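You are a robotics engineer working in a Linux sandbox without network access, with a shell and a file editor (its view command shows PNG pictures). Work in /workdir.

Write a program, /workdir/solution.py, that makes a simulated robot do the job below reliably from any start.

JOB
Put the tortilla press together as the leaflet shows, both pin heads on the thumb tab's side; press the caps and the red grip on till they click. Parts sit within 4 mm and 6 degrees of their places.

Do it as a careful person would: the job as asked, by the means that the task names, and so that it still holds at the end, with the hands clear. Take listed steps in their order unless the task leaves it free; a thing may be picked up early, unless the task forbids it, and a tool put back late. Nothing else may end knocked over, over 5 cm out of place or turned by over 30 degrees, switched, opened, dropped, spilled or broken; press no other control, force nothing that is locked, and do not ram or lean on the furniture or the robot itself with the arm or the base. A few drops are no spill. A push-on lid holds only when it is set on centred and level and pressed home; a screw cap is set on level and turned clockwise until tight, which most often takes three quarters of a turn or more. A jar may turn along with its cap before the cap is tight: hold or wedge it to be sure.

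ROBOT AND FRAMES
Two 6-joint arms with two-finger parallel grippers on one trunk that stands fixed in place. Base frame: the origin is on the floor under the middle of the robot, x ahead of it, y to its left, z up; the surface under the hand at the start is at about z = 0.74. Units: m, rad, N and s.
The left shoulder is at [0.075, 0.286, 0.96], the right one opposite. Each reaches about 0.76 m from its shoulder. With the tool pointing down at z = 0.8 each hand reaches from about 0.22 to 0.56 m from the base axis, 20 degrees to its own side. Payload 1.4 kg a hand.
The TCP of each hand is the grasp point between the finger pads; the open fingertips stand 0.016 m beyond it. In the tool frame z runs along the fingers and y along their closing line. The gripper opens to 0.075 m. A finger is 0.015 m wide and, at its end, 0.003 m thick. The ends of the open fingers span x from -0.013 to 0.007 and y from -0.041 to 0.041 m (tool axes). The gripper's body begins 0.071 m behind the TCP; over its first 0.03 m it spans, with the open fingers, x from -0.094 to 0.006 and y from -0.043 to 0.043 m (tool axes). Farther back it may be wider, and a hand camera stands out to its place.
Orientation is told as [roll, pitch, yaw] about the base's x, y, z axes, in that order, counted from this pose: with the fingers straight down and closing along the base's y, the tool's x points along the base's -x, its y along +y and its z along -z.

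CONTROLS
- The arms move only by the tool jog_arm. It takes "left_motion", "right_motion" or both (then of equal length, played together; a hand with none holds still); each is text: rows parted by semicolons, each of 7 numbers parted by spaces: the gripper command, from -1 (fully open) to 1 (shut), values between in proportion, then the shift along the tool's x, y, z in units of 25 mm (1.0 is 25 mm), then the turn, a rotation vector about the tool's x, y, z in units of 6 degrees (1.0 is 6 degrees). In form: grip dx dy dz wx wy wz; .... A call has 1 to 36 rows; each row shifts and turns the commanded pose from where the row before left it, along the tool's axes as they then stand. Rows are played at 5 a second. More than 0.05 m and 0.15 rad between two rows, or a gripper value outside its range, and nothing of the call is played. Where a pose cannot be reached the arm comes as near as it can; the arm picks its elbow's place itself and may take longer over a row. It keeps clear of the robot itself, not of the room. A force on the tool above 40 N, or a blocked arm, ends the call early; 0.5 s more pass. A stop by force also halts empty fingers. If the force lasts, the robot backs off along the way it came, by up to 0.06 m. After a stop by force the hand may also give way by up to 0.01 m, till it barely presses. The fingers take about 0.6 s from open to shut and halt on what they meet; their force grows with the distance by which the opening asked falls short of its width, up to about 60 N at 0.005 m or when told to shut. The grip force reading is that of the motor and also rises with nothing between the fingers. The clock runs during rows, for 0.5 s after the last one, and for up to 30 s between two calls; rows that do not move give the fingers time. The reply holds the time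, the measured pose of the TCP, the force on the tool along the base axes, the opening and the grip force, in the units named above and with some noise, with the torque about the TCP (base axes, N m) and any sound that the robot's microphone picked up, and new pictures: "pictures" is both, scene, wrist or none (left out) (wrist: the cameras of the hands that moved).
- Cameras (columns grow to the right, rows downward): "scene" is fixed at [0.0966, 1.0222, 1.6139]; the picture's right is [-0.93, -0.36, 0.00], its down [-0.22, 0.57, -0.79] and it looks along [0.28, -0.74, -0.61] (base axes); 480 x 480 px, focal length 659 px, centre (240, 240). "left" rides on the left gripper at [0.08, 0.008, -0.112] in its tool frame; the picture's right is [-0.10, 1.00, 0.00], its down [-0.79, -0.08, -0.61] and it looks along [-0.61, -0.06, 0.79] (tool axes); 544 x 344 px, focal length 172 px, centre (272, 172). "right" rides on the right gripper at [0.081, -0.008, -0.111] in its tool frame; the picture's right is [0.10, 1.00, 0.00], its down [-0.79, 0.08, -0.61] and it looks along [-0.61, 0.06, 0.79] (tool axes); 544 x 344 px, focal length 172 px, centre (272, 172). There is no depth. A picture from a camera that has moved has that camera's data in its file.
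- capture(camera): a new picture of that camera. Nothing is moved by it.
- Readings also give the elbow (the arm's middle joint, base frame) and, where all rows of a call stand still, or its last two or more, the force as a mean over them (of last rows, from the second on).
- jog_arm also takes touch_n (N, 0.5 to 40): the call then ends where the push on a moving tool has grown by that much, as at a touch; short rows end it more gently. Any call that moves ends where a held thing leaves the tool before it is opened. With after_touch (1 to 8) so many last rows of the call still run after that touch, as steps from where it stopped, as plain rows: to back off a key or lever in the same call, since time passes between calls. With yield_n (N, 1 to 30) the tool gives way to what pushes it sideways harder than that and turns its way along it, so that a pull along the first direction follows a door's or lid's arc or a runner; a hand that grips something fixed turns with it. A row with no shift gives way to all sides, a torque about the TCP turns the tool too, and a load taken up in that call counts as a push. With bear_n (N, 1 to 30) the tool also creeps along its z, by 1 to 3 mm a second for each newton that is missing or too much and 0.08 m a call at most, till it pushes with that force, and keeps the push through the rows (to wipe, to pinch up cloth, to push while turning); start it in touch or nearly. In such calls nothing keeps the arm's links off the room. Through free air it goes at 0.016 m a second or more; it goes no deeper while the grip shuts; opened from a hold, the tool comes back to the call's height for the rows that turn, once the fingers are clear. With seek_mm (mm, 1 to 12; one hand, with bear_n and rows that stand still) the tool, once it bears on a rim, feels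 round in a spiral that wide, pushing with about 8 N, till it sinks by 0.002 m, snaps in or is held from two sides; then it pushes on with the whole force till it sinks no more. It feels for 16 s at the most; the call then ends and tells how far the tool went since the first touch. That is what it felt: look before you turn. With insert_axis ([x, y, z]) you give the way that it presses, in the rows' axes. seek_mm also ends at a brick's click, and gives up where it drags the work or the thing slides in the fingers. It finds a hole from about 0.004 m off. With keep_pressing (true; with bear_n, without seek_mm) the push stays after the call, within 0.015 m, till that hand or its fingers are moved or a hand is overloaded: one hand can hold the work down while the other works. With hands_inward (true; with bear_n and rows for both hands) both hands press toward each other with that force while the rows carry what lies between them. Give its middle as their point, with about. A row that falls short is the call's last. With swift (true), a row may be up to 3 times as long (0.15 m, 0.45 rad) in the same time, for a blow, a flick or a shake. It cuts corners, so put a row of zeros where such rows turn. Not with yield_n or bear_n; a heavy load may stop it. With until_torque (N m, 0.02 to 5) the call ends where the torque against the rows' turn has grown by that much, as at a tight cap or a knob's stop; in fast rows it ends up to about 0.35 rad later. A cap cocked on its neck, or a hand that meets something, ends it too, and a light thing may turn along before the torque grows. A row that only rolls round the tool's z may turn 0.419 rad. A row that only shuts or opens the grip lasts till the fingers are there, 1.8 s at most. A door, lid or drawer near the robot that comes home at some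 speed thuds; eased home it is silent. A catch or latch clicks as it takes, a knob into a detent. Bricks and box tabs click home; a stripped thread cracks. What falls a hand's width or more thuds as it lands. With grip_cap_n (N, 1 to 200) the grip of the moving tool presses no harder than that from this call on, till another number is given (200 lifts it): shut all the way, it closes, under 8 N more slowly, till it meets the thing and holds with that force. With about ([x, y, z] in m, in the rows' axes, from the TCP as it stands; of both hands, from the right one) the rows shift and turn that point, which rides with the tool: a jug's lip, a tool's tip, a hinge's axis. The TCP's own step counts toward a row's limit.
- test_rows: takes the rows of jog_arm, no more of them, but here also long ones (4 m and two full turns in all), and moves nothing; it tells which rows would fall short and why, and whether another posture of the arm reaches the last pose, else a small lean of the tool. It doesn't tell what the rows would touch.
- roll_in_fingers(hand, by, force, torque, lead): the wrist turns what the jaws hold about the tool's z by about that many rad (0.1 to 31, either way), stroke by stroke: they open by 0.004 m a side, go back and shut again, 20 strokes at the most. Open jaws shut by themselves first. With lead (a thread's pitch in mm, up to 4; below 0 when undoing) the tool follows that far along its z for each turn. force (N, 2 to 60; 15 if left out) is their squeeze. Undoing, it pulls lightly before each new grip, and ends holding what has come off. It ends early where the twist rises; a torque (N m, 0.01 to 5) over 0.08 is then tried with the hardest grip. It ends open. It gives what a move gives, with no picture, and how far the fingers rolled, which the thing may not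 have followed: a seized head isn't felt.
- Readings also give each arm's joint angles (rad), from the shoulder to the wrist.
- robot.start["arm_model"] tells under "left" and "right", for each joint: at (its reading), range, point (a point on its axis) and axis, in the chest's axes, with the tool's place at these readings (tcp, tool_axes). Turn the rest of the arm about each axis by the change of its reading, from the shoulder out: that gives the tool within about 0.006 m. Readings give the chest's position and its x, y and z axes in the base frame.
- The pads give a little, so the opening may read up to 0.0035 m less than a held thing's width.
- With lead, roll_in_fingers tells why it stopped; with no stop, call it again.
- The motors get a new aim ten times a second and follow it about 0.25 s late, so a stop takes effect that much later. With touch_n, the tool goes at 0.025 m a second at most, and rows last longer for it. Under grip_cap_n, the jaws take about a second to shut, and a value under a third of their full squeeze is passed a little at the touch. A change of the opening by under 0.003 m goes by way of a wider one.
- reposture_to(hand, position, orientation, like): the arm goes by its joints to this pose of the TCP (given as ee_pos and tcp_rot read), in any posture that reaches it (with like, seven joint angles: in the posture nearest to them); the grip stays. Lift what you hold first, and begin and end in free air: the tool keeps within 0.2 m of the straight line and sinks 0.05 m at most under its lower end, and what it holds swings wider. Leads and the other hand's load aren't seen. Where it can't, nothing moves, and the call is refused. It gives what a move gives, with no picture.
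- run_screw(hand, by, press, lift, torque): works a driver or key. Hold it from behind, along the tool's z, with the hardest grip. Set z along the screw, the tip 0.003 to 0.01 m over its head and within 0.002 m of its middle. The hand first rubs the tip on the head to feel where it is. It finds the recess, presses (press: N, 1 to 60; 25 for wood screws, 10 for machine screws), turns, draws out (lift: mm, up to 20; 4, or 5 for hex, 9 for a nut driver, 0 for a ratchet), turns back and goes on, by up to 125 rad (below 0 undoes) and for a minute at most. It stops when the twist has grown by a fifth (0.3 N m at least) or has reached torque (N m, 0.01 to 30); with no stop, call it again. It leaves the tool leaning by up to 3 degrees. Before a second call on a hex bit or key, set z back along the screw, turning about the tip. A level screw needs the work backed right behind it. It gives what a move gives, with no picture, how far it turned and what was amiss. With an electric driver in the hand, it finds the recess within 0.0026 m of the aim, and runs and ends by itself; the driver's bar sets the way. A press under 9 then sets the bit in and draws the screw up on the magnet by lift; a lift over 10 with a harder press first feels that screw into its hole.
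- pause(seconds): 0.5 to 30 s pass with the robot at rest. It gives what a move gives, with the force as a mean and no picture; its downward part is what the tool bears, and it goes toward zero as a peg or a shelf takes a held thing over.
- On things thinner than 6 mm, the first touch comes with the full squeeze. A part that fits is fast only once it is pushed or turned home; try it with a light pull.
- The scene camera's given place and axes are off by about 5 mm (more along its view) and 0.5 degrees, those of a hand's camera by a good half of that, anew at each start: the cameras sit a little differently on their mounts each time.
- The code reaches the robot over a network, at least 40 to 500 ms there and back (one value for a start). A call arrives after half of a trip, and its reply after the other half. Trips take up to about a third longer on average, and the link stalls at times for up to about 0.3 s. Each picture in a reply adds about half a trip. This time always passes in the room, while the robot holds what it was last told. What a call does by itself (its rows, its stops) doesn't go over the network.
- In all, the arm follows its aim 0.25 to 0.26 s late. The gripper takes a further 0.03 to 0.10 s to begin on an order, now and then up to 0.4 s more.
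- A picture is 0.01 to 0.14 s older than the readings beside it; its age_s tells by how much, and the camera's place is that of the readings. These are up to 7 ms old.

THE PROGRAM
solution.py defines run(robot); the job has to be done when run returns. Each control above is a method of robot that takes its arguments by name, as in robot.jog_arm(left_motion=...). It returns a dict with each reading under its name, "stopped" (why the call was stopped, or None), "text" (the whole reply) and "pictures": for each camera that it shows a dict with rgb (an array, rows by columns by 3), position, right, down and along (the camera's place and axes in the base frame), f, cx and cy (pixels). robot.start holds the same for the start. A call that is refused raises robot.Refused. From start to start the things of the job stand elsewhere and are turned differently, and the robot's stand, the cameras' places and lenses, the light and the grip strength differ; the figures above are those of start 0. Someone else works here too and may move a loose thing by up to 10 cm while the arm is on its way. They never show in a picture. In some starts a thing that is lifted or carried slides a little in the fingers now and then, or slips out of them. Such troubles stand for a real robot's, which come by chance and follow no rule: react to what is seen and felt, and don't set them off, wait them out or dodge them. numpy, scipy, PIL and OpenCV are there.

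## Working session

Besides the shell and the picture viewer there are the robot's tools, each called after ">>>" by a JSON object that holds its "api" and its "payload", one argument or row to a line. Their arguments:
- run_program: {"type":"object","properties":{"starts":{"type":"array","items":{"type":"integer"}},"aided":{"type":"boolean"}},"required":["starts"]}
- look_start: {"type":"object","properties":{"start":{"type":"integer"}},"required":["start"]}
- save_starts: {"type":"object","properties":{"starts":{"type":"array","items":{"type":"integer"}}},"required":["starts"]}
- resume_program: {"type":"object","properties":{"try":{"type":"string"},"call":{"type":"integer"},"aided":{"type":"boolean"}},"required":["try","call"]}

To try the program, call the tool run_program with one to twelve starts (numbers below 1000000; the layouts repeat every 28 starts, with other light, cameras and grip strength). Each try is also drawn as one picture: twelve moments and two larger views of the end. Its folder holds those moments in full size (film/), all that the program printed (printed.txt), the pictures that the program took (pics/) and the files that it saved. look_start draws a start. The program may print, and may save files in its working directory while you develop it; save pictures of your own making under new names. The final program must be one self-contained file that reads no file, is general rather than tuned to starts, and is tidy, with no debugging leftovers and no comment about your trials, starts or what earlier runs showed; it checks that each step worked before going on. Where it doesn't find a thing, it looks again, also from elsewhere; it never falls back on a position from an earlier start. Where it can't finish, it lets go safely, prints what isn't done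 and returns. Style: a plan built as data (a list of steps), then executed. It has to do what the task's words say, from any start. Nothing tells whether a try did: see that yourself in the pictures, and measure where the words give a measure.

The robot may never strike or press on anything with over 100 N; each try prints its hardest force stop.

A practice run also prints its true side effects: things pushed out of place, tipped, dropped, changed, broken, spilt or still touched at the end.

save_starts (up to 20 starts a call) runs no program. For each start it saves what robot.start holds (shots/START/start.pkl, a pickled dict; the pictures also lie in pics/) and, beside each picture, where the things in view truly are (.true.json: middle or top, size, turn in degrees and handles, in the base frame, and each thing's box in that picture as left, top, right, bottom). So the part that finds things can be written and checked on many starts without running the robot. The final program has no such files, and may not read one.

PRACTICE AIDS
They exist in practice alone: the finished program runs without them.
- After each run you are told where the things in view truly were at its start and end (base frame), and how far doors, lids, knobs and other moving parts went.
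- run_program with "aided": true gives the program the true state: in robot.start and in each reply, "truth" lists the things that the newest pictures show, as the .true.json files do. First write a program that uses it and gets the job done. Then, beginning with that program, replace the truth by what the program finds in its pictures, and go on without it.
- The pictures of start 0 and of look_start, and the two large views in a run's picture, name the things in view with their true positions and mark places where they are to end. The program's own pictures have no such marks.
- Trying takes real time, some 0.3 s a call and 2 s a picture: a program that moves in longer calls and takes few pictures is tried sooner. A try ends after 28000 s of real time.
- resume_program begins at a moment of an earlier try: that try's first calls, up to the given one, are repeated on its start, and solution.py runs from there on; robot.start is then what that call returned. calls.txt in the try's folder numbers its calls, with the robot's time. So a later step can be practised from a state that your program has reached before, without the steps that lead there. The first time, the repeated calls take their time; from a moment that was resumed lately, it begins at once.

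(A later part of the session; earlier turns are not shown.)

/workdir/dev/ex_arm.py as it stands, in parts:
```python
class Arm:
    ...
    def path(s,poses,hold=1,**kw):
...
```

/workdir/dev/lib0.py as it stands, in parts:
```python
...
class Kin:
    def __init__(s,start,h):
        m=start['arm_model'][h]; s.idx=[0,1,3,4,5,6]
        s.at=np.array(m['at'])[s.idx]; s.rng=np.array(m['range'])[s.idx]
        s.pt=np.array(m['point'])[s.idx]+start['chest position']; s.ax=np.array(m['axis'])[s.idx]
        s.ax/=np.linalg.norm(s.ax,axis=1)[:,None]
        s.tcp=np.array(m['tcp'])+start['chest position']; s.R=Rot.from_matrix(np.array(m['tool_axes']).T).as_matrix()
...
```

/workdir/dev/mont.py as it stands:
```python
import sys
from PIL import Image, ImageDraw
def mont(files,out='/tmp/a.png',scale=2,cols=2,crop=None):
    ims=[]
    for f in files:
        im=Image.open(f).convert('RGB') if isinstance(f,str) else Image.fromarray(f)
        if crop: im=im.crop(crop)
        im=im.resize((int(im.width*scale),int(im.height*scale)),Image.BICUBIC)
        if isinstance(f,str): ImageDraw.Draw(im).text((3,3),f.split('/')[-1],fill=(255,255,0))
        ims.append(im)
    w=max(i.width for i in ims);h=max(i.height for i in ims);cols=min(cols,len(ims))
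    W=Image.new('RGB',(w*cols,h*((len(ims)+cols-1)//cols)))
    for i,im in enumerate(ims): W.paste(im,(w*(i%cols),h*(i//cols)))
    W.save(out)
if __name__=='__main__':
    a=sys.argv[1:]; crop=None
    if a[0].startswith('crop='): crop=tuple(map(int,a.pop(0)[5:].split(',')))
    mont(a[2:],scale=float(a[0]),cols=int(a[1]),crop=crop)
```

View /tmp/a.png

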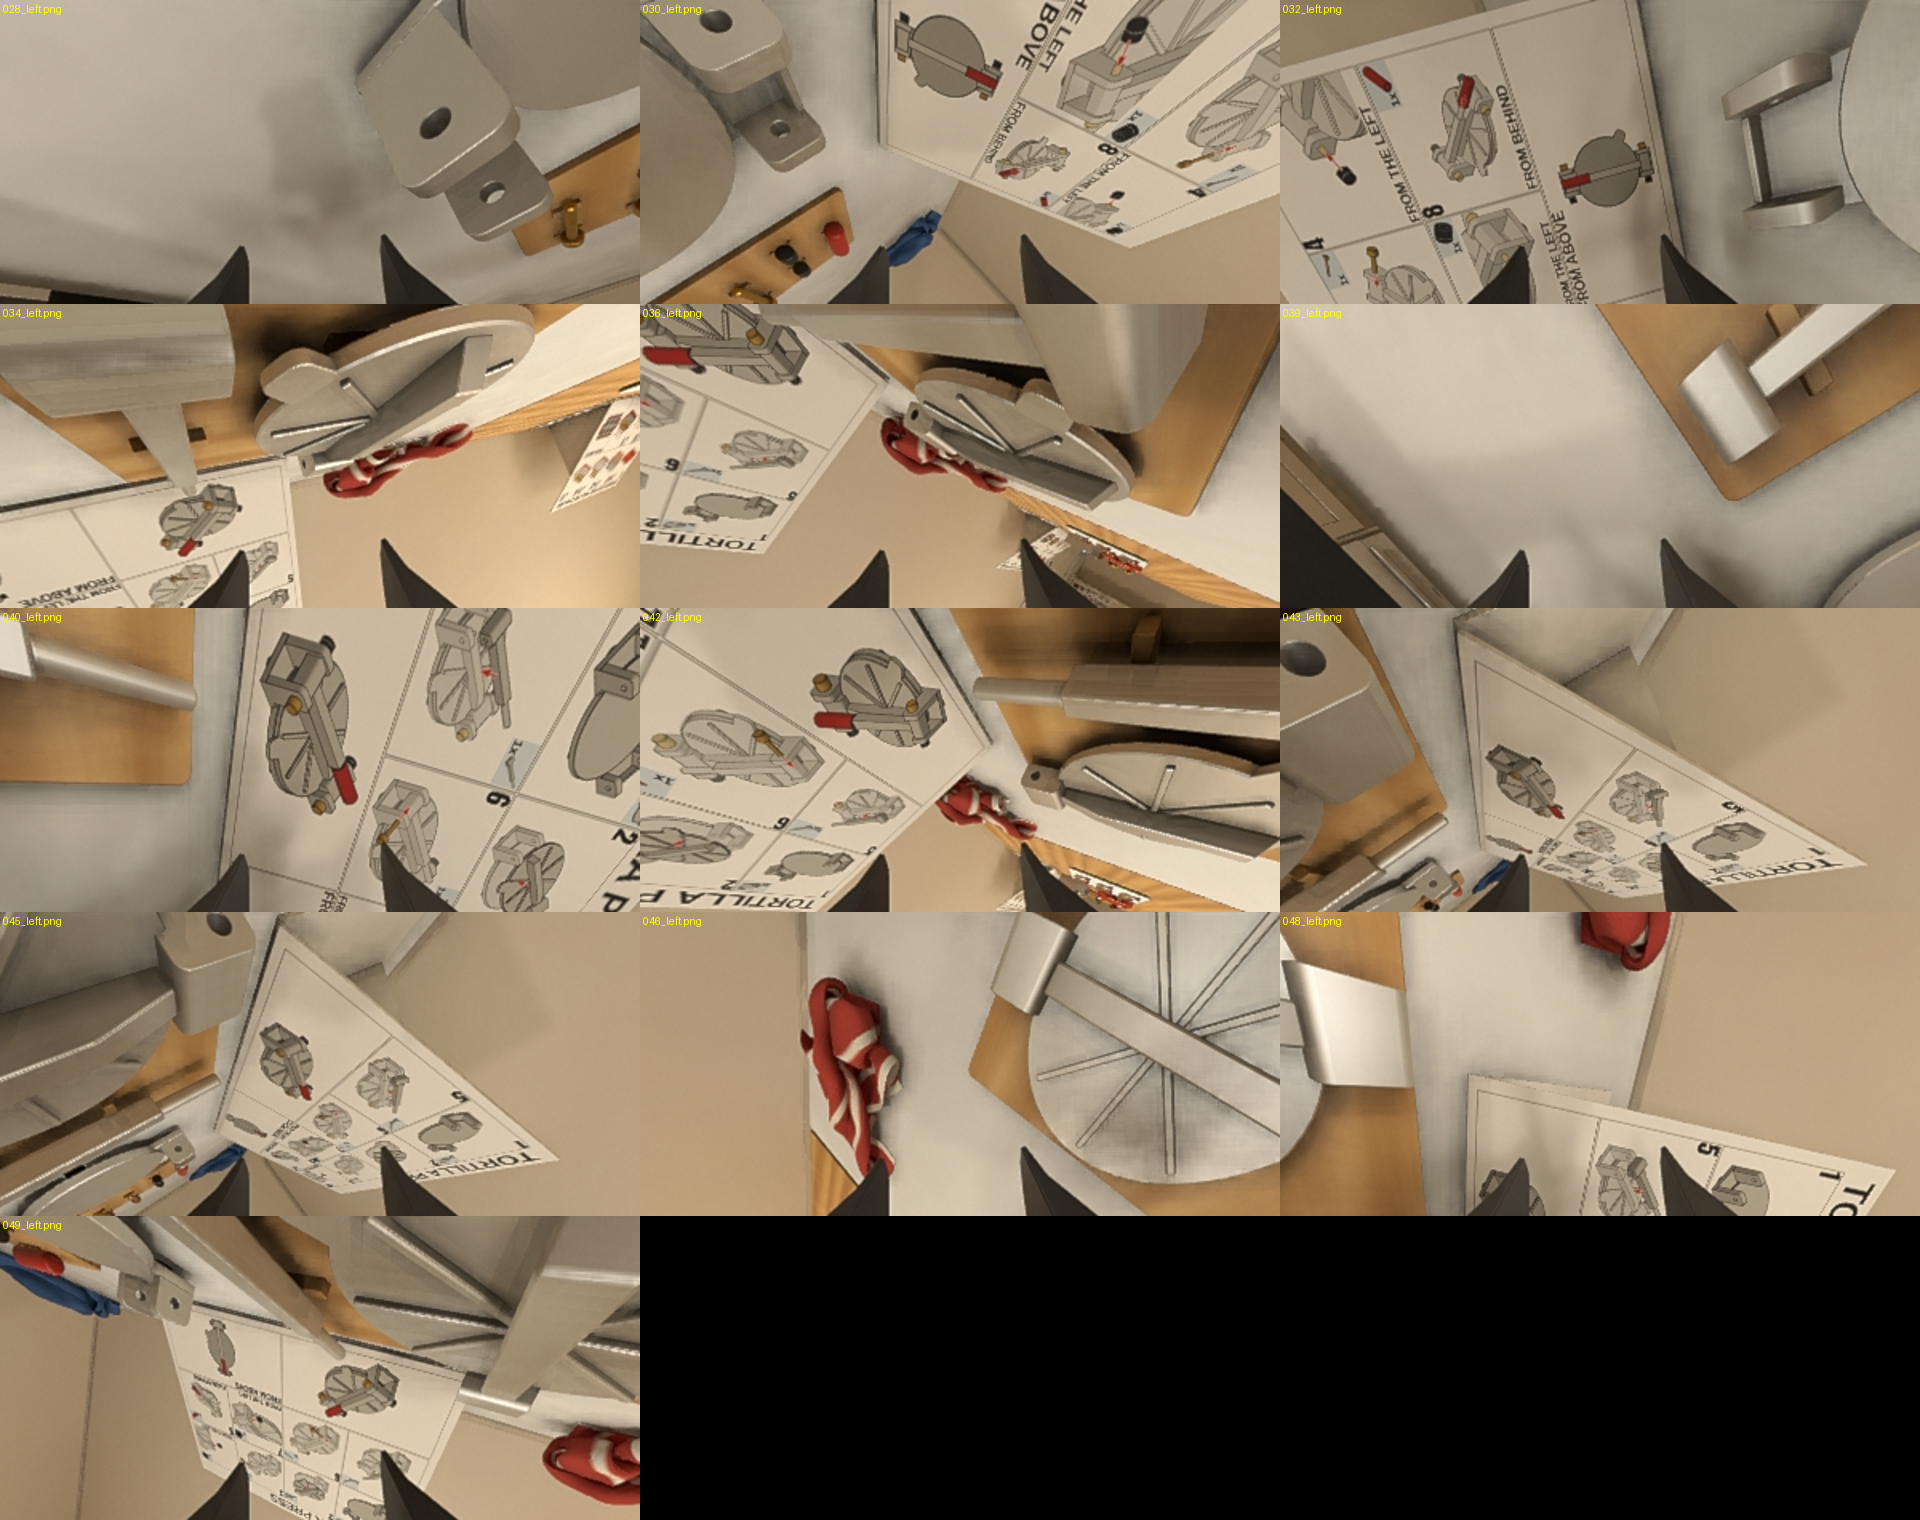

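```bash
cd /workdir
cat > dev/vis.py <<'EOF'
import numpy as np, cv2
from scipy.spatial.transform import Rotation as Rot
def pose(p=(0,0,0),R=None):
    T=np.eye(4);T[:3,3]=p
    if R is not None:T[:3,:3]=R
    return T
def rv(v): return Rot.from_rotvec(v).as_matrix()
def lg(R): return Rot.from_matrix(R).as_rotvec()
def inv(T): return pose(-T[:3,:3].T@T[:3,3],T[:3,:3].T)
def ap(T,P): return np.asarray(P)@T[:3,:3].T+T[:3,3]
def Rz(a): return rv([0,0,a])
def circle(r,n=32,c=(0,0)):
    a=np.arange(n)*2*np.pi/n
    return np.c_[np.cos(a),np.sin(a)]*r+c
def rrect(u0,u1,v0,v1,r=0,n=4):
    r=np.broadcast_to(r,4);out=[]
    for k,(u,v,su,sv) in enumerate([(u1,v1,1,1),(u0,v1,-1,1),(u0,v0,-1,-1),(u1,v0,1,-1)]):
        if r[k]==0: out.append([[u,v]]);continue
        a=(k+np.linspace(0,1,n+1))*np.pi/2
        out.append(np.c_[u-su*r[k]+r[k]*np.cos(a),v-sv*r[k]+r[k]*np.sin(a)])
    return np.vstack(out)
AX={'x':[2,0,1],'y':[0,2,1],'z':[0,1,2]}
def prism(axis,poly,lo,hi,turn=0,rims=(1,1),solid=True,sides=True):
    """poly in (y,z) for x, (x,z) for y, (x,y) for z; mm"""
    poly=np.asarray(poly,float);n=len(poly);M=Rz(np.radians(turn))
    f=lambda uv,w:np.c_[uv,np.full(len(uv),w)][:,AX[axis]]@M.T
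    e=np.roll(poly,-1,0)-poly;nn=np.c_[e[:,1],-e[:,0]];nn/=np.linalg.norm(nn,axis=1)[:,None]
    N=f(nn,0.);up=f(np.zeros((1,2)),1.)[0];A=f(poly,lo)/1000;B=f(poly,hi)/1000;E=[]
    for i in range(n):
        j=(i+1)%n
        if rims[0]:E.append((A[i],A[j],N[i],-up,1))
        if rims[1]:E.append((B[i],B[j],N[i],up,1))
        if sides:E.append((A[i],B[i],N[i],N[i-1],N[i]@N[i-1]<0.8))
    pl=np.r_[np.c_[N,(N*A).sum(1)],[[*up,hi/1000],[*-up,-lo/1000]]]
    return E,(pl if solid else None)
def ring(axis,r,c,w,sgn):
    P=np.c_[circle(r,16,c),np.full(16,w)][:,AX[axis]]/1000;n=np.array([0,0,sgn*1.])[AX[axis]]
    return [(P[i-1],P[i],n,n,1) for i in range(16)],None
class Model:
    def __init__(s,parts,step=0.002,counts=None):
        E=[e for p in parts for e in p[0]];s.solids=[p[1] for p in parts if p[1] is not None]
        part=np.array([k for k,p in enumerate(parts) for e in p[0]])
        a,b,n1,n2,cr=[np.array(x) for x in zip(*E)];L=np.linalg.norm(b-a,axis=1)
        s.counts=np.maximum(1,np.round(L/step)).astype(int) if counts is None else counts
        i=np.repeat(np.arange(len(E)),s.counts);t=np.concatenate([(np.arange(c)+.5)/c for c in s.counts])
        s.P=a[i]+(b-a)[i]*t[:,None];s.T=((b-a)/L[:,None])[i];s.n1=n1[i];s.n2=n2[i];s.crease=cr[i].astype(bool);s.len=(L/s.counts)[i];s.part=part[i]
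    def hides(s,C,P):
        D=P-C;hid=np.zeros(len(P),bool)
        for pl in s.solids:
            num=pl[:,3]-0.0002-pl[:,:3]@C;den=D@pl[:,:3].T
            t=num/np.where(np.abs(den)<1e-12,1e-12,den)
            hid|=np.maximum(np.where(den<0,t,-9).max(1),0)<np.minimum(np.where(den>=0,t,9).min(1),1)
        return hid
    def facing(s,C):
        v=C-s.P;v/=np.linalg.norm(v,axis=1)[:,None];f1=(v*s.n1).sum(1);f2=(v*s.n2).sum(1)
        return np.flatnonzero(((f1>0)!=(f2>0))|(s.crease&(f1>0.08)&(f2>0.08)))
class Pic:
    def __init__(s,d):
        s.rgb=d['rgb'];s.f=d['f'];s.c=np.array([d['cx'],d['cy']])-0.5;s.H,s.W=s.rgb.shape[:2]
        s.T=pose(d['position'],Rot.from_matrix(np.c_[d['right'],d['down'],d['along']]).as_matrix())
        s.L=cv2.GaussianBlur(np.log(s.rgb.astype(np.float32)+20),(0,0),0.6)
        s.mask=np.ones((s.H,s.W),bool);s.maps={}
    def proj(s,Pc): return Pc[...,:2]/np.maximum(Pc[...,2:],1e-3)*s.f+s.c
    def field(s,spread):
        if not s.maps:
            L=cv2.GaussianBlur(s.L,(0,0),0.6)
            gx=cv2.Sobel(L,-1,1,0,scale=1/8);gy=cv2.Sobel(L,-1,0,1,scale=1/8)
            a,b,c=(gx*gx).mean(2),(gx*gy).mean(2),(gy*gy).mean(2)
            th=0.5*np.arctan2(2*b,a-c);m=np.sqrt(np.hypot(a-c,2*b))
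            X,Y=np.meshgrid(np.arange(s.W,dtype=np.float32),np.arange(s.H,dtype=np.float32))
            at=lambda k:cv2.remap(m,X+k*np.cos(th),Y+k*np.sin(th),cv2.INTER_LINEAR)
            pk=np.maximum(m-np.minimum(at(2),at(-2)),0)*((m>=at(1))&(m>=at(-1)))
            e=pk**2/(pk**2+0.012**2)*s.mask
            s.maps[0]=[(e*np.exp(-(np.sin(th-k*np.pi/12)/0.27)**2)).astype(np.float32) for k in range(12)]
        if spread not in s.maps:
            k=cv2.getStructuringElement(cv2.MORPH_ELLIPSE,(2*spread+1,)*2)
            s.maps[spread]=np.array([cv2.GaussianBlur(cv2.dilate(m,k),(0,0),0.8*spread) for m in s.maps[0]])
        return s.maps[spread]
def visible(pic,scene,k,Tc):
    """scene: list of (model, pose). indices of model k's edge points seen from camera pose Tc"""
    m,T=scene[k];i=m.facing(ap(inv(T),Tc[:3,3]));Pw=ap(T,m.P[i]);Pc=ap(inv(Tc),Pw);u=pic.proj(Pc)
    ok=(Pc[:,2]>0.02)&(u>3).all(1)&(u[:,0]<pic.W-4)&(u[:,1]<pic.H-4)
    ok[ok]=pic.mask[u[ok,1].round().astype(int),u[ok,0].round().astype(int)]
    for m2,T2 in scene:
        j=np.flatnonzero(ok);ok[j]=~m2.hides(ap(inv(T2),Tc[:3,3]),ap(inv(T2),Pw[j]))
    return i[ok]
def normals(pic,Pc,Tn,ln):
    u=pic.proj(Pc);d=(pic.proj(Pc+Tn*1e-4)-u)/1e-4;l=np.linalg.norm(d,axis=1)+1e-9
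    return u,np.c_[-d[:,1],d[:,0]]/l[:,None],np.minimum(l*ln,4)
def search(pic,u,n,reach,tol):
    """edge offset along normals: returns offset, confidence"""
    ss=np.arange(-reach-1.5,reach+1.6,0.5);t=np.c_[n[:,1],-n[:,0]];prof=0
    for k in (-1,0,1):
        q=(u[:,None]+n[:,None]*ss[None,:,None]+k*t[:,None]).astype(np.float32)
        prof=prof+cv2.remap(pic.L,q[...,0],q[...,1],cv2.INTER_CUBIC,borderMode=cv2.BORDER_REPLICATE)/3
    g=np.sqrt(((prof[:,2:]-prof[:,:-2])**2).mean(2));ss=ss[2:-2]
    a,b,c=g[:,:-2],g[:,1:-1],g[:,2:];off=ss+0.25*(a-c)/np.minimum(a-2*b+c,-1e-9)
    sc=np.where((b>a)&(b>=c),b**2/(b**2+0.02**2)*(b/g.max(1)[:,None].clip(1e-6))**0.7*np.exp(-0.5*np.clip(off/tol,-9,9)**2),0)
    j=sc.argmax(1);r=np.arange(len(u))
    return np.where(sc[r,j]>0,off[r,j],0),np.where(sc[r,j]>0,b[r,j]**2/(b[r,j]**2+0.02**2),0)
def draw(pic,scene,Tc,scale=3,box=None):
    im=cv2.resize(pic.rgb,None,fx=scale,fy=scale,interpolation=cv2.INTER_CUBIC)
    for k,(m,T) in enumerate(scene):
        i=visible(pic,scene,k,Tc)
        for u in pic.proj(ap(inv(Tc)@T,m.P[i])):
            x,y=((u+.5)*scale-.5).round().astype(int);im[y:y+2,x:x+2]=[(0,255,0),(0,0,255),(255,0,255),(0,255,255)][k%4]
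    if box is not None: im=im[box[1]*scale:box[3]*scale,box[0]*scale:box[2]*scale]
    return im
def coarse(pic,P,Tn,ln,Tc,pivot,sig,rng=np.random.default_rng(0),N=1500,spreads=(8,8,5,5,3,3,2,2,1,1)):
    """move world points rigidly about pivot; CEM. returns world transform"""
    Ci=inv(Tc);u,n,w=normals(pic,ap(Ci,P),Tn@Ci[:3,:3].T,ln)
    if len(P)>250: j=rng.choice(len(P),250,False,w/w.sum());P,n,w=P[j],n[j],np.ones(250)
    k=np.round(np.arctan2(n[:,1],n[:,0])/(np.pi/12)).astype(int)%12
    X=rng.normal(size=(N*3,6))*sig
    for sp in spreads:
        F=pic.field(sp);M=Ci[:3,:3]@rv(X[:,3:]);Pc=np.einsum('nij,pj->npi',M,P-pivot,optimize=True)+ap(Ci,X[:,:3]+pivot)[:,None]
        q=pic.proj(Pc).round().astype(int);sc=(F[k,q[...,1].clip(0,pic.H-1),q[...,0].clip(0,pic.W-1)]@w)/w.sum()
        sc=sc-0.002*((X/sig)**2).sum(1)
        top=X[np.argsort(-sc)[:60]];best=top[0]
        X=np.r_[top,top[rng.integers(0,60,N)]+0.5*(top[rng.integers(0,60,N)]-top[rng.integers(0,60,N)])+rng.normal(size=(N,6))*sig*0.006*sp]
    R=rv(best[3:]);return pose(pivot+best[:3]-R@pivot,R),sc.max()
EOF
cat > dev/geo.py <<'EOF'
from vis import *
G0=dict(R=80,dz0=5,dz1=16,yi=21.5,yo=31.5,nx0=-114,nx1=-80,ntop=71,nr=7,ez0=5,nhx=-97,nhz=56,hr=5,fx0=84,fx1=114,ftop=44,fr=7,fhx=99,fhz=29,bx0=110,btop=28,pz=11,
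 lR=80,lt=9,lw=8,lx0=-64,lx0t=-62,lh=26,lxb=45,lh2=20,kx0=81,kx1=109,kz0=0,kz1=25,kw=20.5,kr=4,khx=97,khz=12,
 vx0=-12,vx1=12,vw=20.5,vz=11,vr=4,bw=7,bz0=-7,bz1=9,bx1=145,tr=6,tz=1,tx1=195,
 sr=4,hl=12,tabA=-135,tabW=11,tabR=100)
def base(g):
    p=[prism('z',circle(g['R'],96),g['dz0'],g['dz1'])]
    for s in (-1,1):
        lo,hi=sorted([s*g['yi'],s*g['yo']])
        p+=[prism('y',rrect(g['nx0'],g['nx1'],g['ez0'],g['ntop'],[g['nr']]*2+[0,0]),lo,hi),prism('y',rrect(g['fx0'],g['fx1'],g['ez0'],g['ftop'],[g['fr']]*2+[0,0]),lo,hi)]
        for c in ((g['nhx'],g['nhz']),(g['fhx'],g['fhz'])): p+=[ring('y',g['hr'],c,lo,-1),ring('y',g['hr'],c,hi,1)]
    p+=[prism('z',rrect(g['nx0'],g['fx1'],-g['yo']+.01,g['yo']-.01),g['ez0'],g['pz']),prism('z',rrect(g['bx0'],g['fx1'],-g['yi'],g['yi']),g['pz'],g['btop'])]
    return p
def lid(g):
    p=[prism('z',circle(g['lR'],96),0,g['lt']),
       prism('y',[(g['kx0'],g['lt']),(g['kx0'],g['lh2']),(g['lxb'],g['lh']),(g['lx0t'],g['lh']),(g['lx0'],g['lt'])],-g['lw'],g['lw']),
       prism('y',rrect(g['kx0'],g['kx1'],g['kz0'],g['kz1'],g['kr']),-g['kw'],g['kw']),
       prism('z',rrect(70,g['tabR'],-g['tabW'],g['tabW'],[6,0,0,6]),2,g['lt'],turn=g['tabA'])]
    return p+[ring('y',g['hr'],(g['khx'],g['khz']),s*g['kw'],s) for s in (-1,1)]
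def lever(g):
    p=[prism('y',rrect(g['vx0'],g['vx1'],-g['vz'],g['vz'],g['vr']),-g['vw'],g['vw']),
       prism('x',rrect(-g['bw'],g['bw'],g['bz0'],g['bz1']),g['vx1'],g['bx1']),
       prism('x',circle(g['tr'],24,(0,g['tz'])),g['bx1'],g['tx1'])]
    return p+[ring('y',g['hr'],(0,0),s*g['vw'],s) for s in (-1,1)]
def pin(g): return [prism('y',circle(9,24),0,g['hl']),prism('y',circle(g['sr'],16),g['hl'],87)]
def cap(g): return [prism('y',circle(9,24),0,16)]
def grip(g): return [prism('y',circle(11,24),0,70)]
def lboard(g): return [prism('z',rrect(-115,115,-130,130,8),0,6)]
def pboard(g): return [prism('z',rrect(-115,115,-75,75,8),0,6)]
B={'press base':base,'press lid':lid,'press lever':lever,'brass pin':pin,'pin cap':cap,'lever grip':grip,'lid board':lboard,'pin board':pboard}
def true_pose(t):
    n=t['name'];c=np.array(t['centre']);y=np.radians(t['yaw']+(90 if n in('press base','press lid','press lever','lid board','pin board') else 180));R=Rz(y)
    off={'press base':[0,0,35.5],'press lid':[14.5,-3,13],'press lever':[91.5,0,0],'brass pin':[0,43.5,0],'pin cap':[0,8,0],'lever grip':[0,35,0],'lid board':[0,0,8],'pin board':[0,0,6.5]}[n]
    return pose(c-R@np.array(off)/1000,R)
EOF
cat > dev/t1.py <<'EOF'
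import sys,pickle,json; sys.path.insert(0,'dev')
from geo import *; from mont import mont
M={n:Model(f(G0)) for n,f in B.items()}
ims=[]
for s in (0,22,18):
    st=pickle.load(open(f'shots/{s}/start.pkl','rb'));pic=Pic(st['pictures']['scene'])
    sc=[(M[t['name']],true_pose(t)) for t in json.load(open(f'shots/{s}/pics/000_scene.true.json'))['things'] if t['name'] in B]
    P=[];Tn=[];ln=[]
    for k,(m,T) in enumerate(sc):
        i=visible(pic,sc,k,pic.T);P.append(ap(T,m.P[i]));Tn.append(m.T[i]@T[:3,:3].T);ln.append(m.len[i])
    D,score=coarse(pic,np.vstack(P),np.vstack(Tn),np.concatenate(ln),pic.T,np.array([.52,.05,.76]),np.array([.008]*3+[.01]*3));print(score)
    Tc=inv(D)@pic.T
    for m,T in sc[:2]:
        u=pic.proj(ap(inv(Tc),T[:3,3])).astype(int);ims.append(draw(pic,sc,Tc,4,(max(0,u[0]-95),max(0,u[1]-75),u[0]+95,u[1]+50)))
mont(ims,scale=1,cols=2)
EOF
time python3 dev/t1.py
```

```text
0.5937278024728468
0.6075565332288312
0.5151460608509935
real	0m2.703s
user	0m3.416s
sys	0m0.289s
```

View /tmp/a.png

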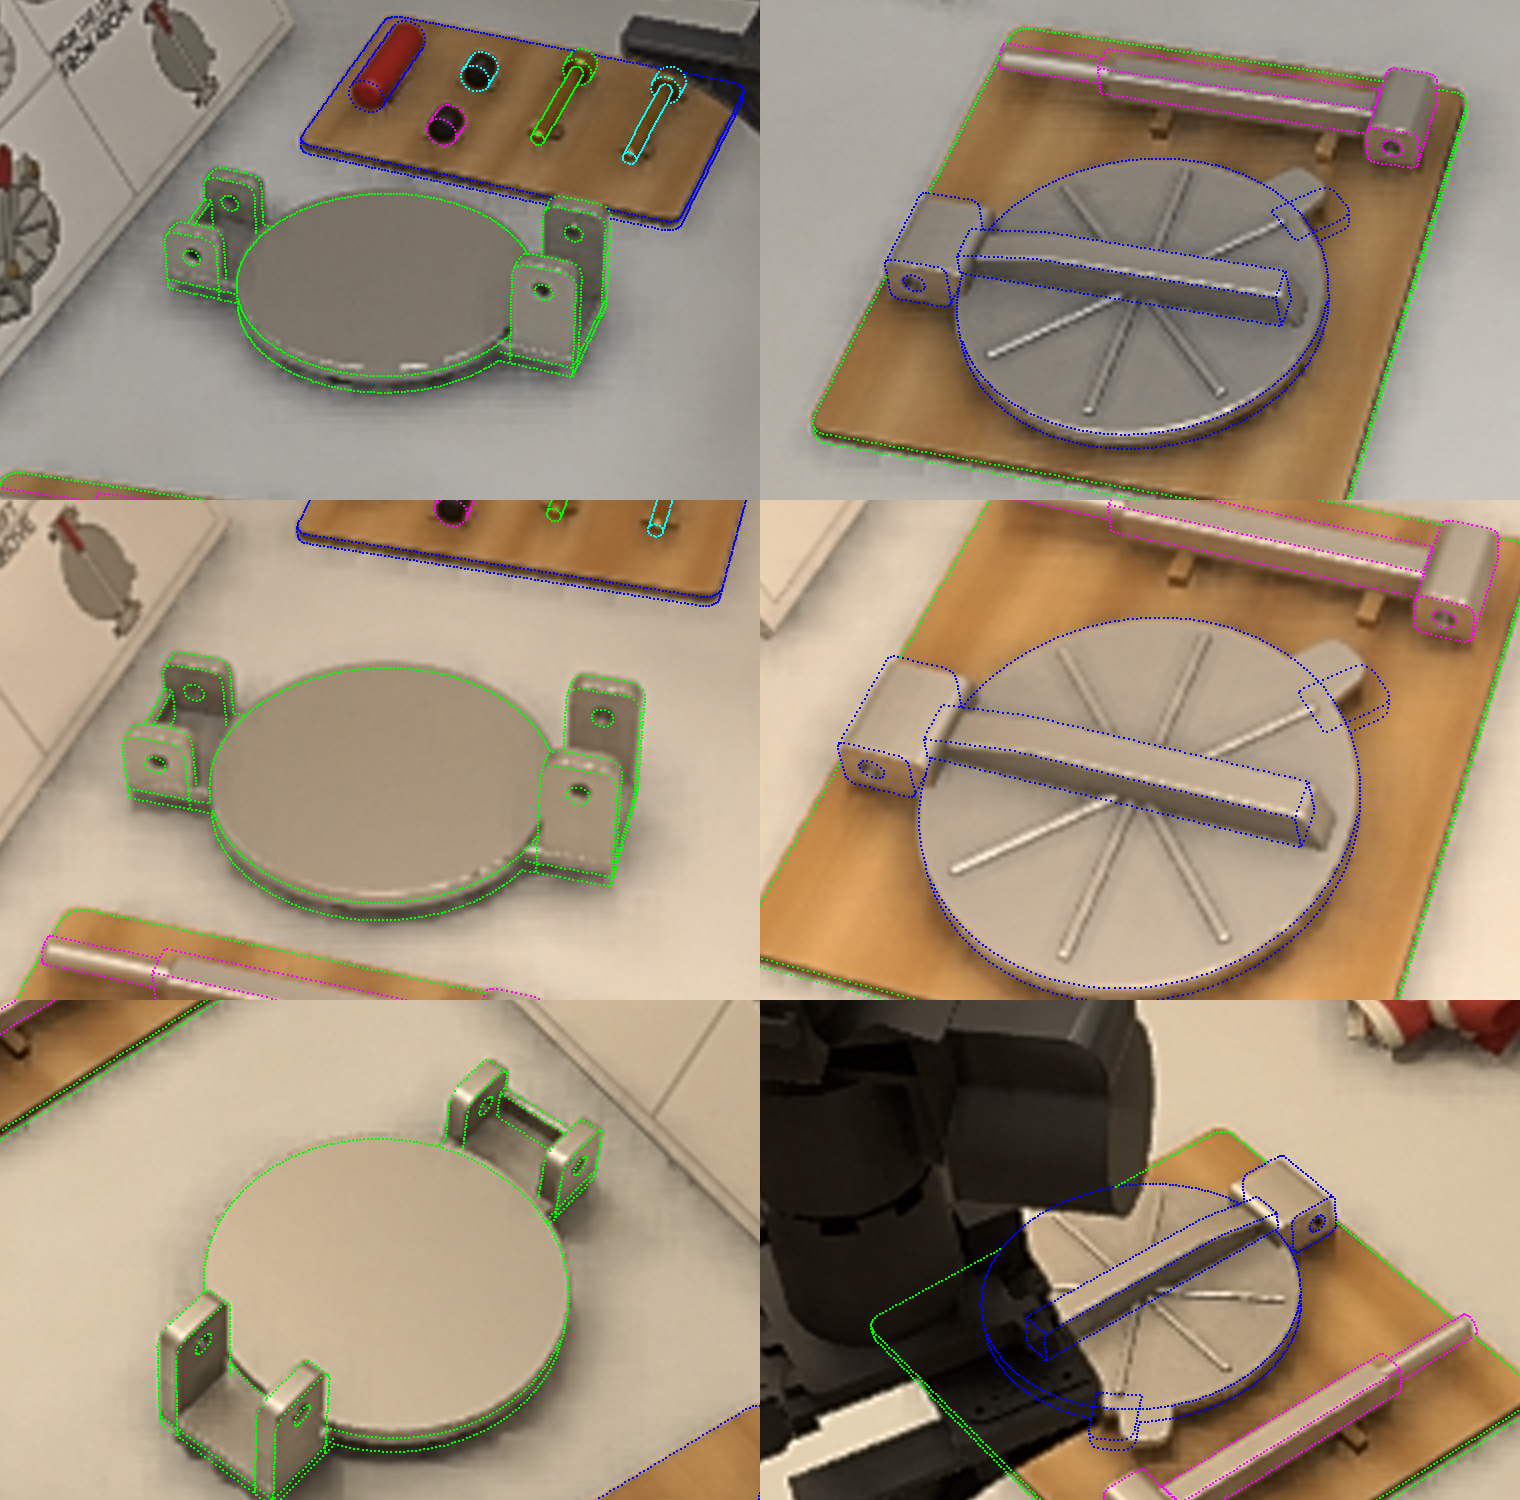

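```bash
cd /workdir; python3 - <<'EOF'
s=open('dev/geo.py').read()
s=s.replace("tabA=-135,tabW=11,tabR=100","tabA=-125,tabW=11,tabR=100,rw=1.3,rh=1.5,rl=71,bt=6,lby=130,lbx=115,hr2=4.5,hr3=4.5,tabz=2,pl=87,cl=15,gl=67,cr=9,gr=11,br=1.5,lbt=6").replace("lx0=-64","lx0=-71")
s=s.replace("    return p+[ring('y',g['hr'],(g['khx']","    p+=[prism('z',rrect(12,g['rl'],-g['rw'],g['rw']),g['lt'],g['lt']+g['rh'],turn=a,rims=(1,0),solid=False,sides=False) for a in (45,90,135,-45,-90,-135)]\n    return p+[ring('y',g['hr2'],(g['khx']")
s=s.replace("ring('y',g['hr'],(0,0)","ring('y',g['hr3'],(0,0)").replace("[6,0,0,6]),2,","[6,0,0,6]),g['tabz'],")
s=s.replace("g['hl'],87)]","g['hl'],g['pl'])]").replace("circle(9,24),0,16)","circle(g['cr'],24),0,g['cl'])").replace("circle(11,24),0,70)","circle(g['gr'],24),0,g['gl'])")
s=s.replace("-130,130,8),0,6)","-130,130,8),0,g['lbt'])").replace("-75,75,8),0,6)","-75,75,8),0,g['bt'])")
open('dev/geo.py','w').write(s)
EOF
cat > dev/ba.py <<'EOF'
import sys,pickle,json,os; sys.path.insert(0,'dev')
from geo import *; from mont import mont
def darkmask(pic):
    d=(pic.rgb.max(2)<85).astype(np.uint8);d[:140]=0;d[:,:140]=0;d[:,405:]=0
    n,l=cv2.connectedComponents(d);m=(l==l[330,272]).astype(np.uint8)
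    m=cv2.morphologyEx(m,cv2.MORPH_CLOSE,np.ones((5,5)));pic.mask=cv2.dilate(m,np.ones((7,7)))==0
def load():
    obs=[(h,o) for h,o in pickle.load(open('runs/005_start1/log.pkl','rb'))]
    obs+=[(list(o['pictures'])[0],o) for o in pickle.load(open('runs/004_start1/log.pkl','rb'))]
    pics=[]
    for h,o in obs:
        p=Pic(o['pictures'][h]);darkmask(p);p.h=h;p.o=o;pics.append(p)
    return pics
def dT(x,piv): R=rv(x[3:]);return pose(piv+x[:3]-R@piv,R)
if __name__=='__main__':
    pics=load();th=[t for t in json.load(open('shots/1/pics/000_scene.true.json'))['things'] if t['name'] in B]
    names=[t['name'] for t in th];Ts=[true_pose(t) for t in th];g=dict(G0)
    M={n:Model(f(g)) for n,f in B.items()};sc=[(M[n],T) for n,T in zip(names,Ts)];C=[];ims=[]
    for j,pic in enumerate(pics):
        Tc=pic.T;tcp=np.array(pic.o[pic.h+'_ee_pos'])
        for it,sig in enumerate([np.array([.005]*3+[.04]*3),np.array([.002]*3+[.012]*3)]):
            P=[];Tn=[];ln=[]
            for k,(m,T) in enumerate(sc):
                i=visible(pic,sc,k,Tc);P.append(ap(T,m.P[i]));Tn.append(m.T[i]@T[:3,:3].T);ln.append(m.len[i])
            if sum(map(len,P))<50: score=0;break
            D,score=coarse(pic,np.vstack(P),np.vstack(Tn),np.concatenate(ln),Tc,tcp,sig,N=2500);Tc=inv(D)@Tc
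        E=Tc@inv(pic.T);print(j,pic.h,round(score,2),((ap(E,tcp)-tcp)*1000).round(1),np.degrees(lg(E[:3,:3])).round(1));C.append((Tc,score))
        ims.append(draw(pic,sc,Tc,2,(0,0,544,200)))
    pickle.dump((names,Ts,g,C),open('dev/ba0.pkl','wb'));mont(ims[:24],scale=.6,cols=3)
EOF
time python3 dev/ba.py
```

```text
0 right 0.51 [  3.8 -18.   -0.5] [-3.3  1.9 -0.6]
1 right 0.52 [ 1.2 -8.6 -6. ] [-0.9  1.5 -0.6]
2 right 0.67 [  6.4 -15.2   4. ] [-3.2  0.5 -1.9]
3 right 0.51 [ -1.  -11.6 -12.1] [-0.2  3.3 -0.9]
4 right 0.55 [-2.9 -2.6 -8.6] [-1.2  3.5 -1. ]
5 right 0.44 [  0.4  -5.9 -10.1] [-1.8  4.1 -0.2]
6 right 0.56 [-1.4 -3.8 -1.4] [-2.   3.2 -1.4]
7 right 0.5 [-3.  -1.5 -9.8] [-0.7  4.4 -1.3]
8 right 0.61 [ 0.6 -4.1 -6.7] [ 0.5  1.9 -0.8]
9 right 0.66 [-0.3  1.5 -2.4] [ 1.3  2.4 -1.4]
10 right 0.62 [ 2.2 -3.6 -6.7] [ 0.1  1.9 -0.8]
11 right 0.62 [-0.7  0.  -6.7] [ 1.4  2.5 -0.1]
12 right 0.59 [  1.7   1.6 -11.4] [ 1.5  4.4 -0.4]
13 left 0.62 [ 5.4 -2.1  8.6] [-1.2 -2.4 -1.5]
14 left 0.6 [-4.4  0.   9.1] [-0.2 -3.3 -2. ]
15 left 0.55 [-12.3  -5.2   7.2] [ 0.9 -1.2 -1.7]
16 left 0.49 [-10.5  -0.7   9.5] [ 1.1 -1.7 -0.6]
17 left 0.5 [-12.    0.2   6.1] [-0.5 -1.5 -1.2]
18 left 0.58 [ 7.  -9.4  0.1] [-1.6 -1.  -1.4]
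19 left 0.5 [-0.5 -4.6  5.3] [ 0.2  0.4 -2.2]
20 left 0.55 [-8.9 -5.   5.6] [-0.8 -0.7 -0.9]
21 left 0.38 [-4.5  2.7 15.2] [ 2.1 -3.3 -0.8]
22 left 0.45 [-6.2  6.4 16.5] [ 1.8 -4.8 -0.7]
23 left 0.68 [-8.3 -3.7 10.2] [-0.5 -2.3 -2. ]
24 left 0.48 [ 2.2 -0.2 11. ] [ 1.4  2.2 -1.5]
25 left 0.4 [-10.7   3.1  10.7] [ 2.2 -2.4 -0.1]
26 left 0.62 [-1.9  0.9  7.3] [ 0.  -2.1 -2. ]
27 left 0.56 [-3.   2.4  6.4] [-0.2 -2.6 -2. ]
28 left 0 [-0.  0. -0.] [0. 0. 0.]
29 left 0 [ 0. -0.  0.] [0. 0. 0.]
30 left 0.56 [-2.4  3.8  1.4] [ 0.6 -0.9 -1.8]
31 left 0.53 [-3.   5.2 10.9] [ 1.5 -1.7 -1.3]
32 left 0.61 [-2.1  4.6  6.9] [ 1.  -2.7 -1.8]
33 left 0.57 [-1.3  2.   4.9] [ 0.2 -2.2 -2. ]
34 left 0.63 [4.1 2.3 6.4] [-0.1 -2.8 -1.5]
35 left 0.53 [-0.3  9.4  4.2] [ 1.1 -2.6 -2.1]
36 right 0.49 [-3.2 -3.4 -1.1] [ 0.2  1.9 -1.7]
37 right 0.56 [-3.2 -2.6 -3.7] [-0.5  0.7 -1.8]
38 right 0.6 [-1.8 -6.4  0. ] [-1.3  2.1 -2.2]
39 right 0.56 [-0.9 -8.7 -1.5] [-1.5  1.2 -1.5]
real	0m30.175s
user	0m53.334s
sys	0m2.895s
```

```bash
cd /workdir; cat > dev/ba2.py <<'EOF'
from ba import *
import sys
pics=load();names,Ts,g,C=pickle.load(open(sys.argv[1],'rb'));g={**G0,**g}
use=[j for j,c in enumerate(C) if c[1]>0.4];Cs={j:C[j][0] for j in use};T0=list(Ts)
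fixed={'R','lR','tabW'};keys=[k for k in g if k not in fixed]
for it,tol in enumerate([3,3,2,2,1.5,1.5,1,1,1,1]):
    M={n:Model(f(g),0.0015) for n,f in B.items()};sc=[(M[n],T) for n,T in zip(names,Ts)]
    dP={n:{} for n in B}
    for k in keys:
        for n,f in B.items():
            d=(Model(f({**g,k:g[k]+0.01}),counts=M[n].counts).P-M[n].P)/0.01
            if np.abs(d).max()>0:dP[n][k]=d
    N=len(keys)+6*len(Ts)+6*len(use);H=np.zeros((N,N));b=np.zeros(N);res=[]
    for a,j in enumerate(use):
        pic=pics[j];Tc=Cs[j]
        for k,(m,T) in enumerate(sc):
            i=visible(pic,sc,k,Tc)
            if len(i)==0: continue
            A=inv(Tc)@T;Pc=ap(A,m.P[i]);u,n,w=normals(pic,Pc,m.T[i]@A[:3,:3].T,m.len[i]);off,cf=search(pic,u,n,3*tol,tol*1.5)
            w=w*cf/(1+(off/tol/0.7)**2)**2;z=Pc[:,2:]
            gc=np.c_[n*pic.f/z,-(n*Pc[:,:2]).sum(1)[:,None]*pic.f/z**2];go=gc@A[:3,:3]
            J=np.zeros((len(i),N))
            for q,d in dP[names[k]].items():J[:,keys.index(q)]=(go*d[i]).sum(1)
            o=len(keys)+6*k;J[:,o:o+3]=go;J[:,o+3:o+6]=np.cross(m.P[i],go)
            o=len(keys)+6*len(Ts)+6*a;J[:,o:o+3]=-gc;J[:,o+3:o+6]=-np.cross(Pc,gc)
            H+=J.T@(J*w[:,None]);b+=J.T@(w*off);res.append(off[w>0.2])
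    pr=np.r_[np.full(len(keys),1/1.0**2),np.tile([1/.0005**2]*2+[1/.0002**2]+[1/.0005**2]*2+[1/.005**2],len(Ts)),np.tile([1/.003**2]*3+[1/.02**2]*3,len(use))]
    for k,n in enumerate(names):
        o=len(keys)+6*k
        if n=='press base':pr[o:o+6]=1e14
        if n in('brass pin','pin cap','lever grip'):pr[o+3]=1/.005**2
        if 'board' in n: pr[o+2:o+5]=1e14
        if n=='press lid': pr[o+3:o+5]=1e14
    x=np.linalg.solve(H+np.diag(pr),b)
    for q,k in enumerate(keys):g[k]+=x[q]
    for k in range(len(Ts)):o=len(keys)+6*k;Ts[k]=Ts[k]@pose(x[o:o+3],rv(x[o+3:o+6]))
    for a,j in enumerate(use):o=len(keys)+6*len(Ts)+6*a;Cs[j]=Cs[j]@pose(x[o:o+3],rv(x[o+3:o+6]))
    print(it,np.median(np.abs(np.concatenate(res))).round(3))
print({k:round(float(v),1) for k,v in g.items()})
for n,T,t in zip(names,Ts,T0):print(n,(T[:3,3]*1000).round(1),((T[:3,3]-t[:3,3])*1000).round(1),np.degrees(lg(T[:3,:3])).round(1))
C=[(Cs.get(j,c[0]),c[1]) for j,c in enumerate(C)];pickle.dump((names,Ts,g,C),open('dev/ba1.pkl','wb'))
M={n:Model(f(g)) for n,f in B.items()};sc=[(M[n],T) for n,T in zip(names,Ts)]
mont([draw(pics[j],sc,C[j][0],3,bx) for j,bx in [(0,(0,0,220,190)),(3,(320,0,540,190)),(4,(50,0,270,190)),(16,(200,0,420,190)),(23,(250,0,470,190)),(20,(260,0,480,190)),(9,(90,0,310,190)),(22,(40,0,260,190)),(18,(280,0,500,190))]],scale=1,cols=3)
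EOF
time python3 dev/ba2.py dev/ba0.pkl
```

```text
0 0.696
1 0.503
2 0.384
3 0.331
4 0.269
5 0.242
6 0.199
7 0.188
8 0.182
9 0.178
{'R': 80.0, 'dz0': 9.7, 'dz1': 18.6, 'yi': 21.2, 'yo': 30.6, 'nx0': -113.0, 'nx1': -81.1, 'ntop': 70.4, 'nr': 6.7, 'ez0': 7.4, 'nhx': -97.1, 'nhz': 55.6, 'hr': 4.5, 'fx0': 82.0, 'fx1': 114.7, 'ftop': 43.8, 'fr': 6.7, 'fhx': 97.8, 'fhz': 28.9, 'bx0': 111.3, 'btop': 25.4, 'pz': 14.2, 'lR': 80.0, 'lt': 6.8, 'lw': 7.5, 'lx0': -73.9, 'lx0t': -62.7, 'lh': 24.1, 'lxb': 35.8, 'lh2': 15.4, 'kx0': 76.3, 'kx1': 108.9, 'kz0': -0.7, 'kz1': 20.7, 'kw': 20.3, 'kr': 5.5, 'khx': 97.2, 'khz': 9.3, 'vx0': -11.9, 'vx1': 12.0, 'vw': 20.2, 'vz': 10.8, 'vr': 4.7, 'bw': 7.6, 'bz0': -9.5, 'bz1': 5.9, 'bx1': 140.7, 'tr': 5.4, 'tz': -0.5, 'tx1': 194.4, 'sr': 3.8, 'hl': 12.0, 'tabA': -125.0, 'tabW': 11.0, 'tabR': 99.8, 'rw': 0.8, 'rh': 1.5, 'rl': 71.0, 'bt': 6.1, 'lby': 130.0, 'lbx': 115.0, 'hr2': 4.3, 'hr3': 4.3, 'tabz': 1.9, 'pl': 85.1, 'cl': 14.6, 'gl': 66.3, 'cr': 8.7, 'gr': 10.6, 'br': 1.5, 'lbt': 6.0}
press base [503.   13.  739.5] [-0. -0.  0.] [ 0. -0.  5.]
press lid [523.9 323.3 755.2] [-0.5  0.1 -0.8] [-0.   0.   3.6]
press lever [444.2 193.4 765.5] [-0.4  0.2 -1.5] [-0.1  0.2  3.4]
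brass pin [ 451.9 -252.9  754.9] [ 1.9 -0.4 -2.1] [0.2 0.  0.3]
brass pin [ 507.1 -252.6  755. ] [ 2.1 -0.1 -2. ] [0.1 0.  0.3]
lever grip [ 614.  -239.   757.4] [ 2.   1.  -1.6] [-0.2  0.   0.3]
pin cap [ 561.1 -169.5  755.4] [ 2.1  0.5 -1.6] [0.3 0.  0.8]
pin cap [ 561.5 -229.6  755.7] [ 2.5  0.4 -1.3] [-0.2  0.   0.8]
lid board [530.8 283.7 740. ] [-1.2  0.7  0. ] [ 0.  -0.   3.6]
pin board [ 526.7 -205.2  739.5] [ 1.7 -0.2  0. ] [-0.   0.   0.3]
real	0m23.654s
user	0m36.636s
sys	0m0.371s
```

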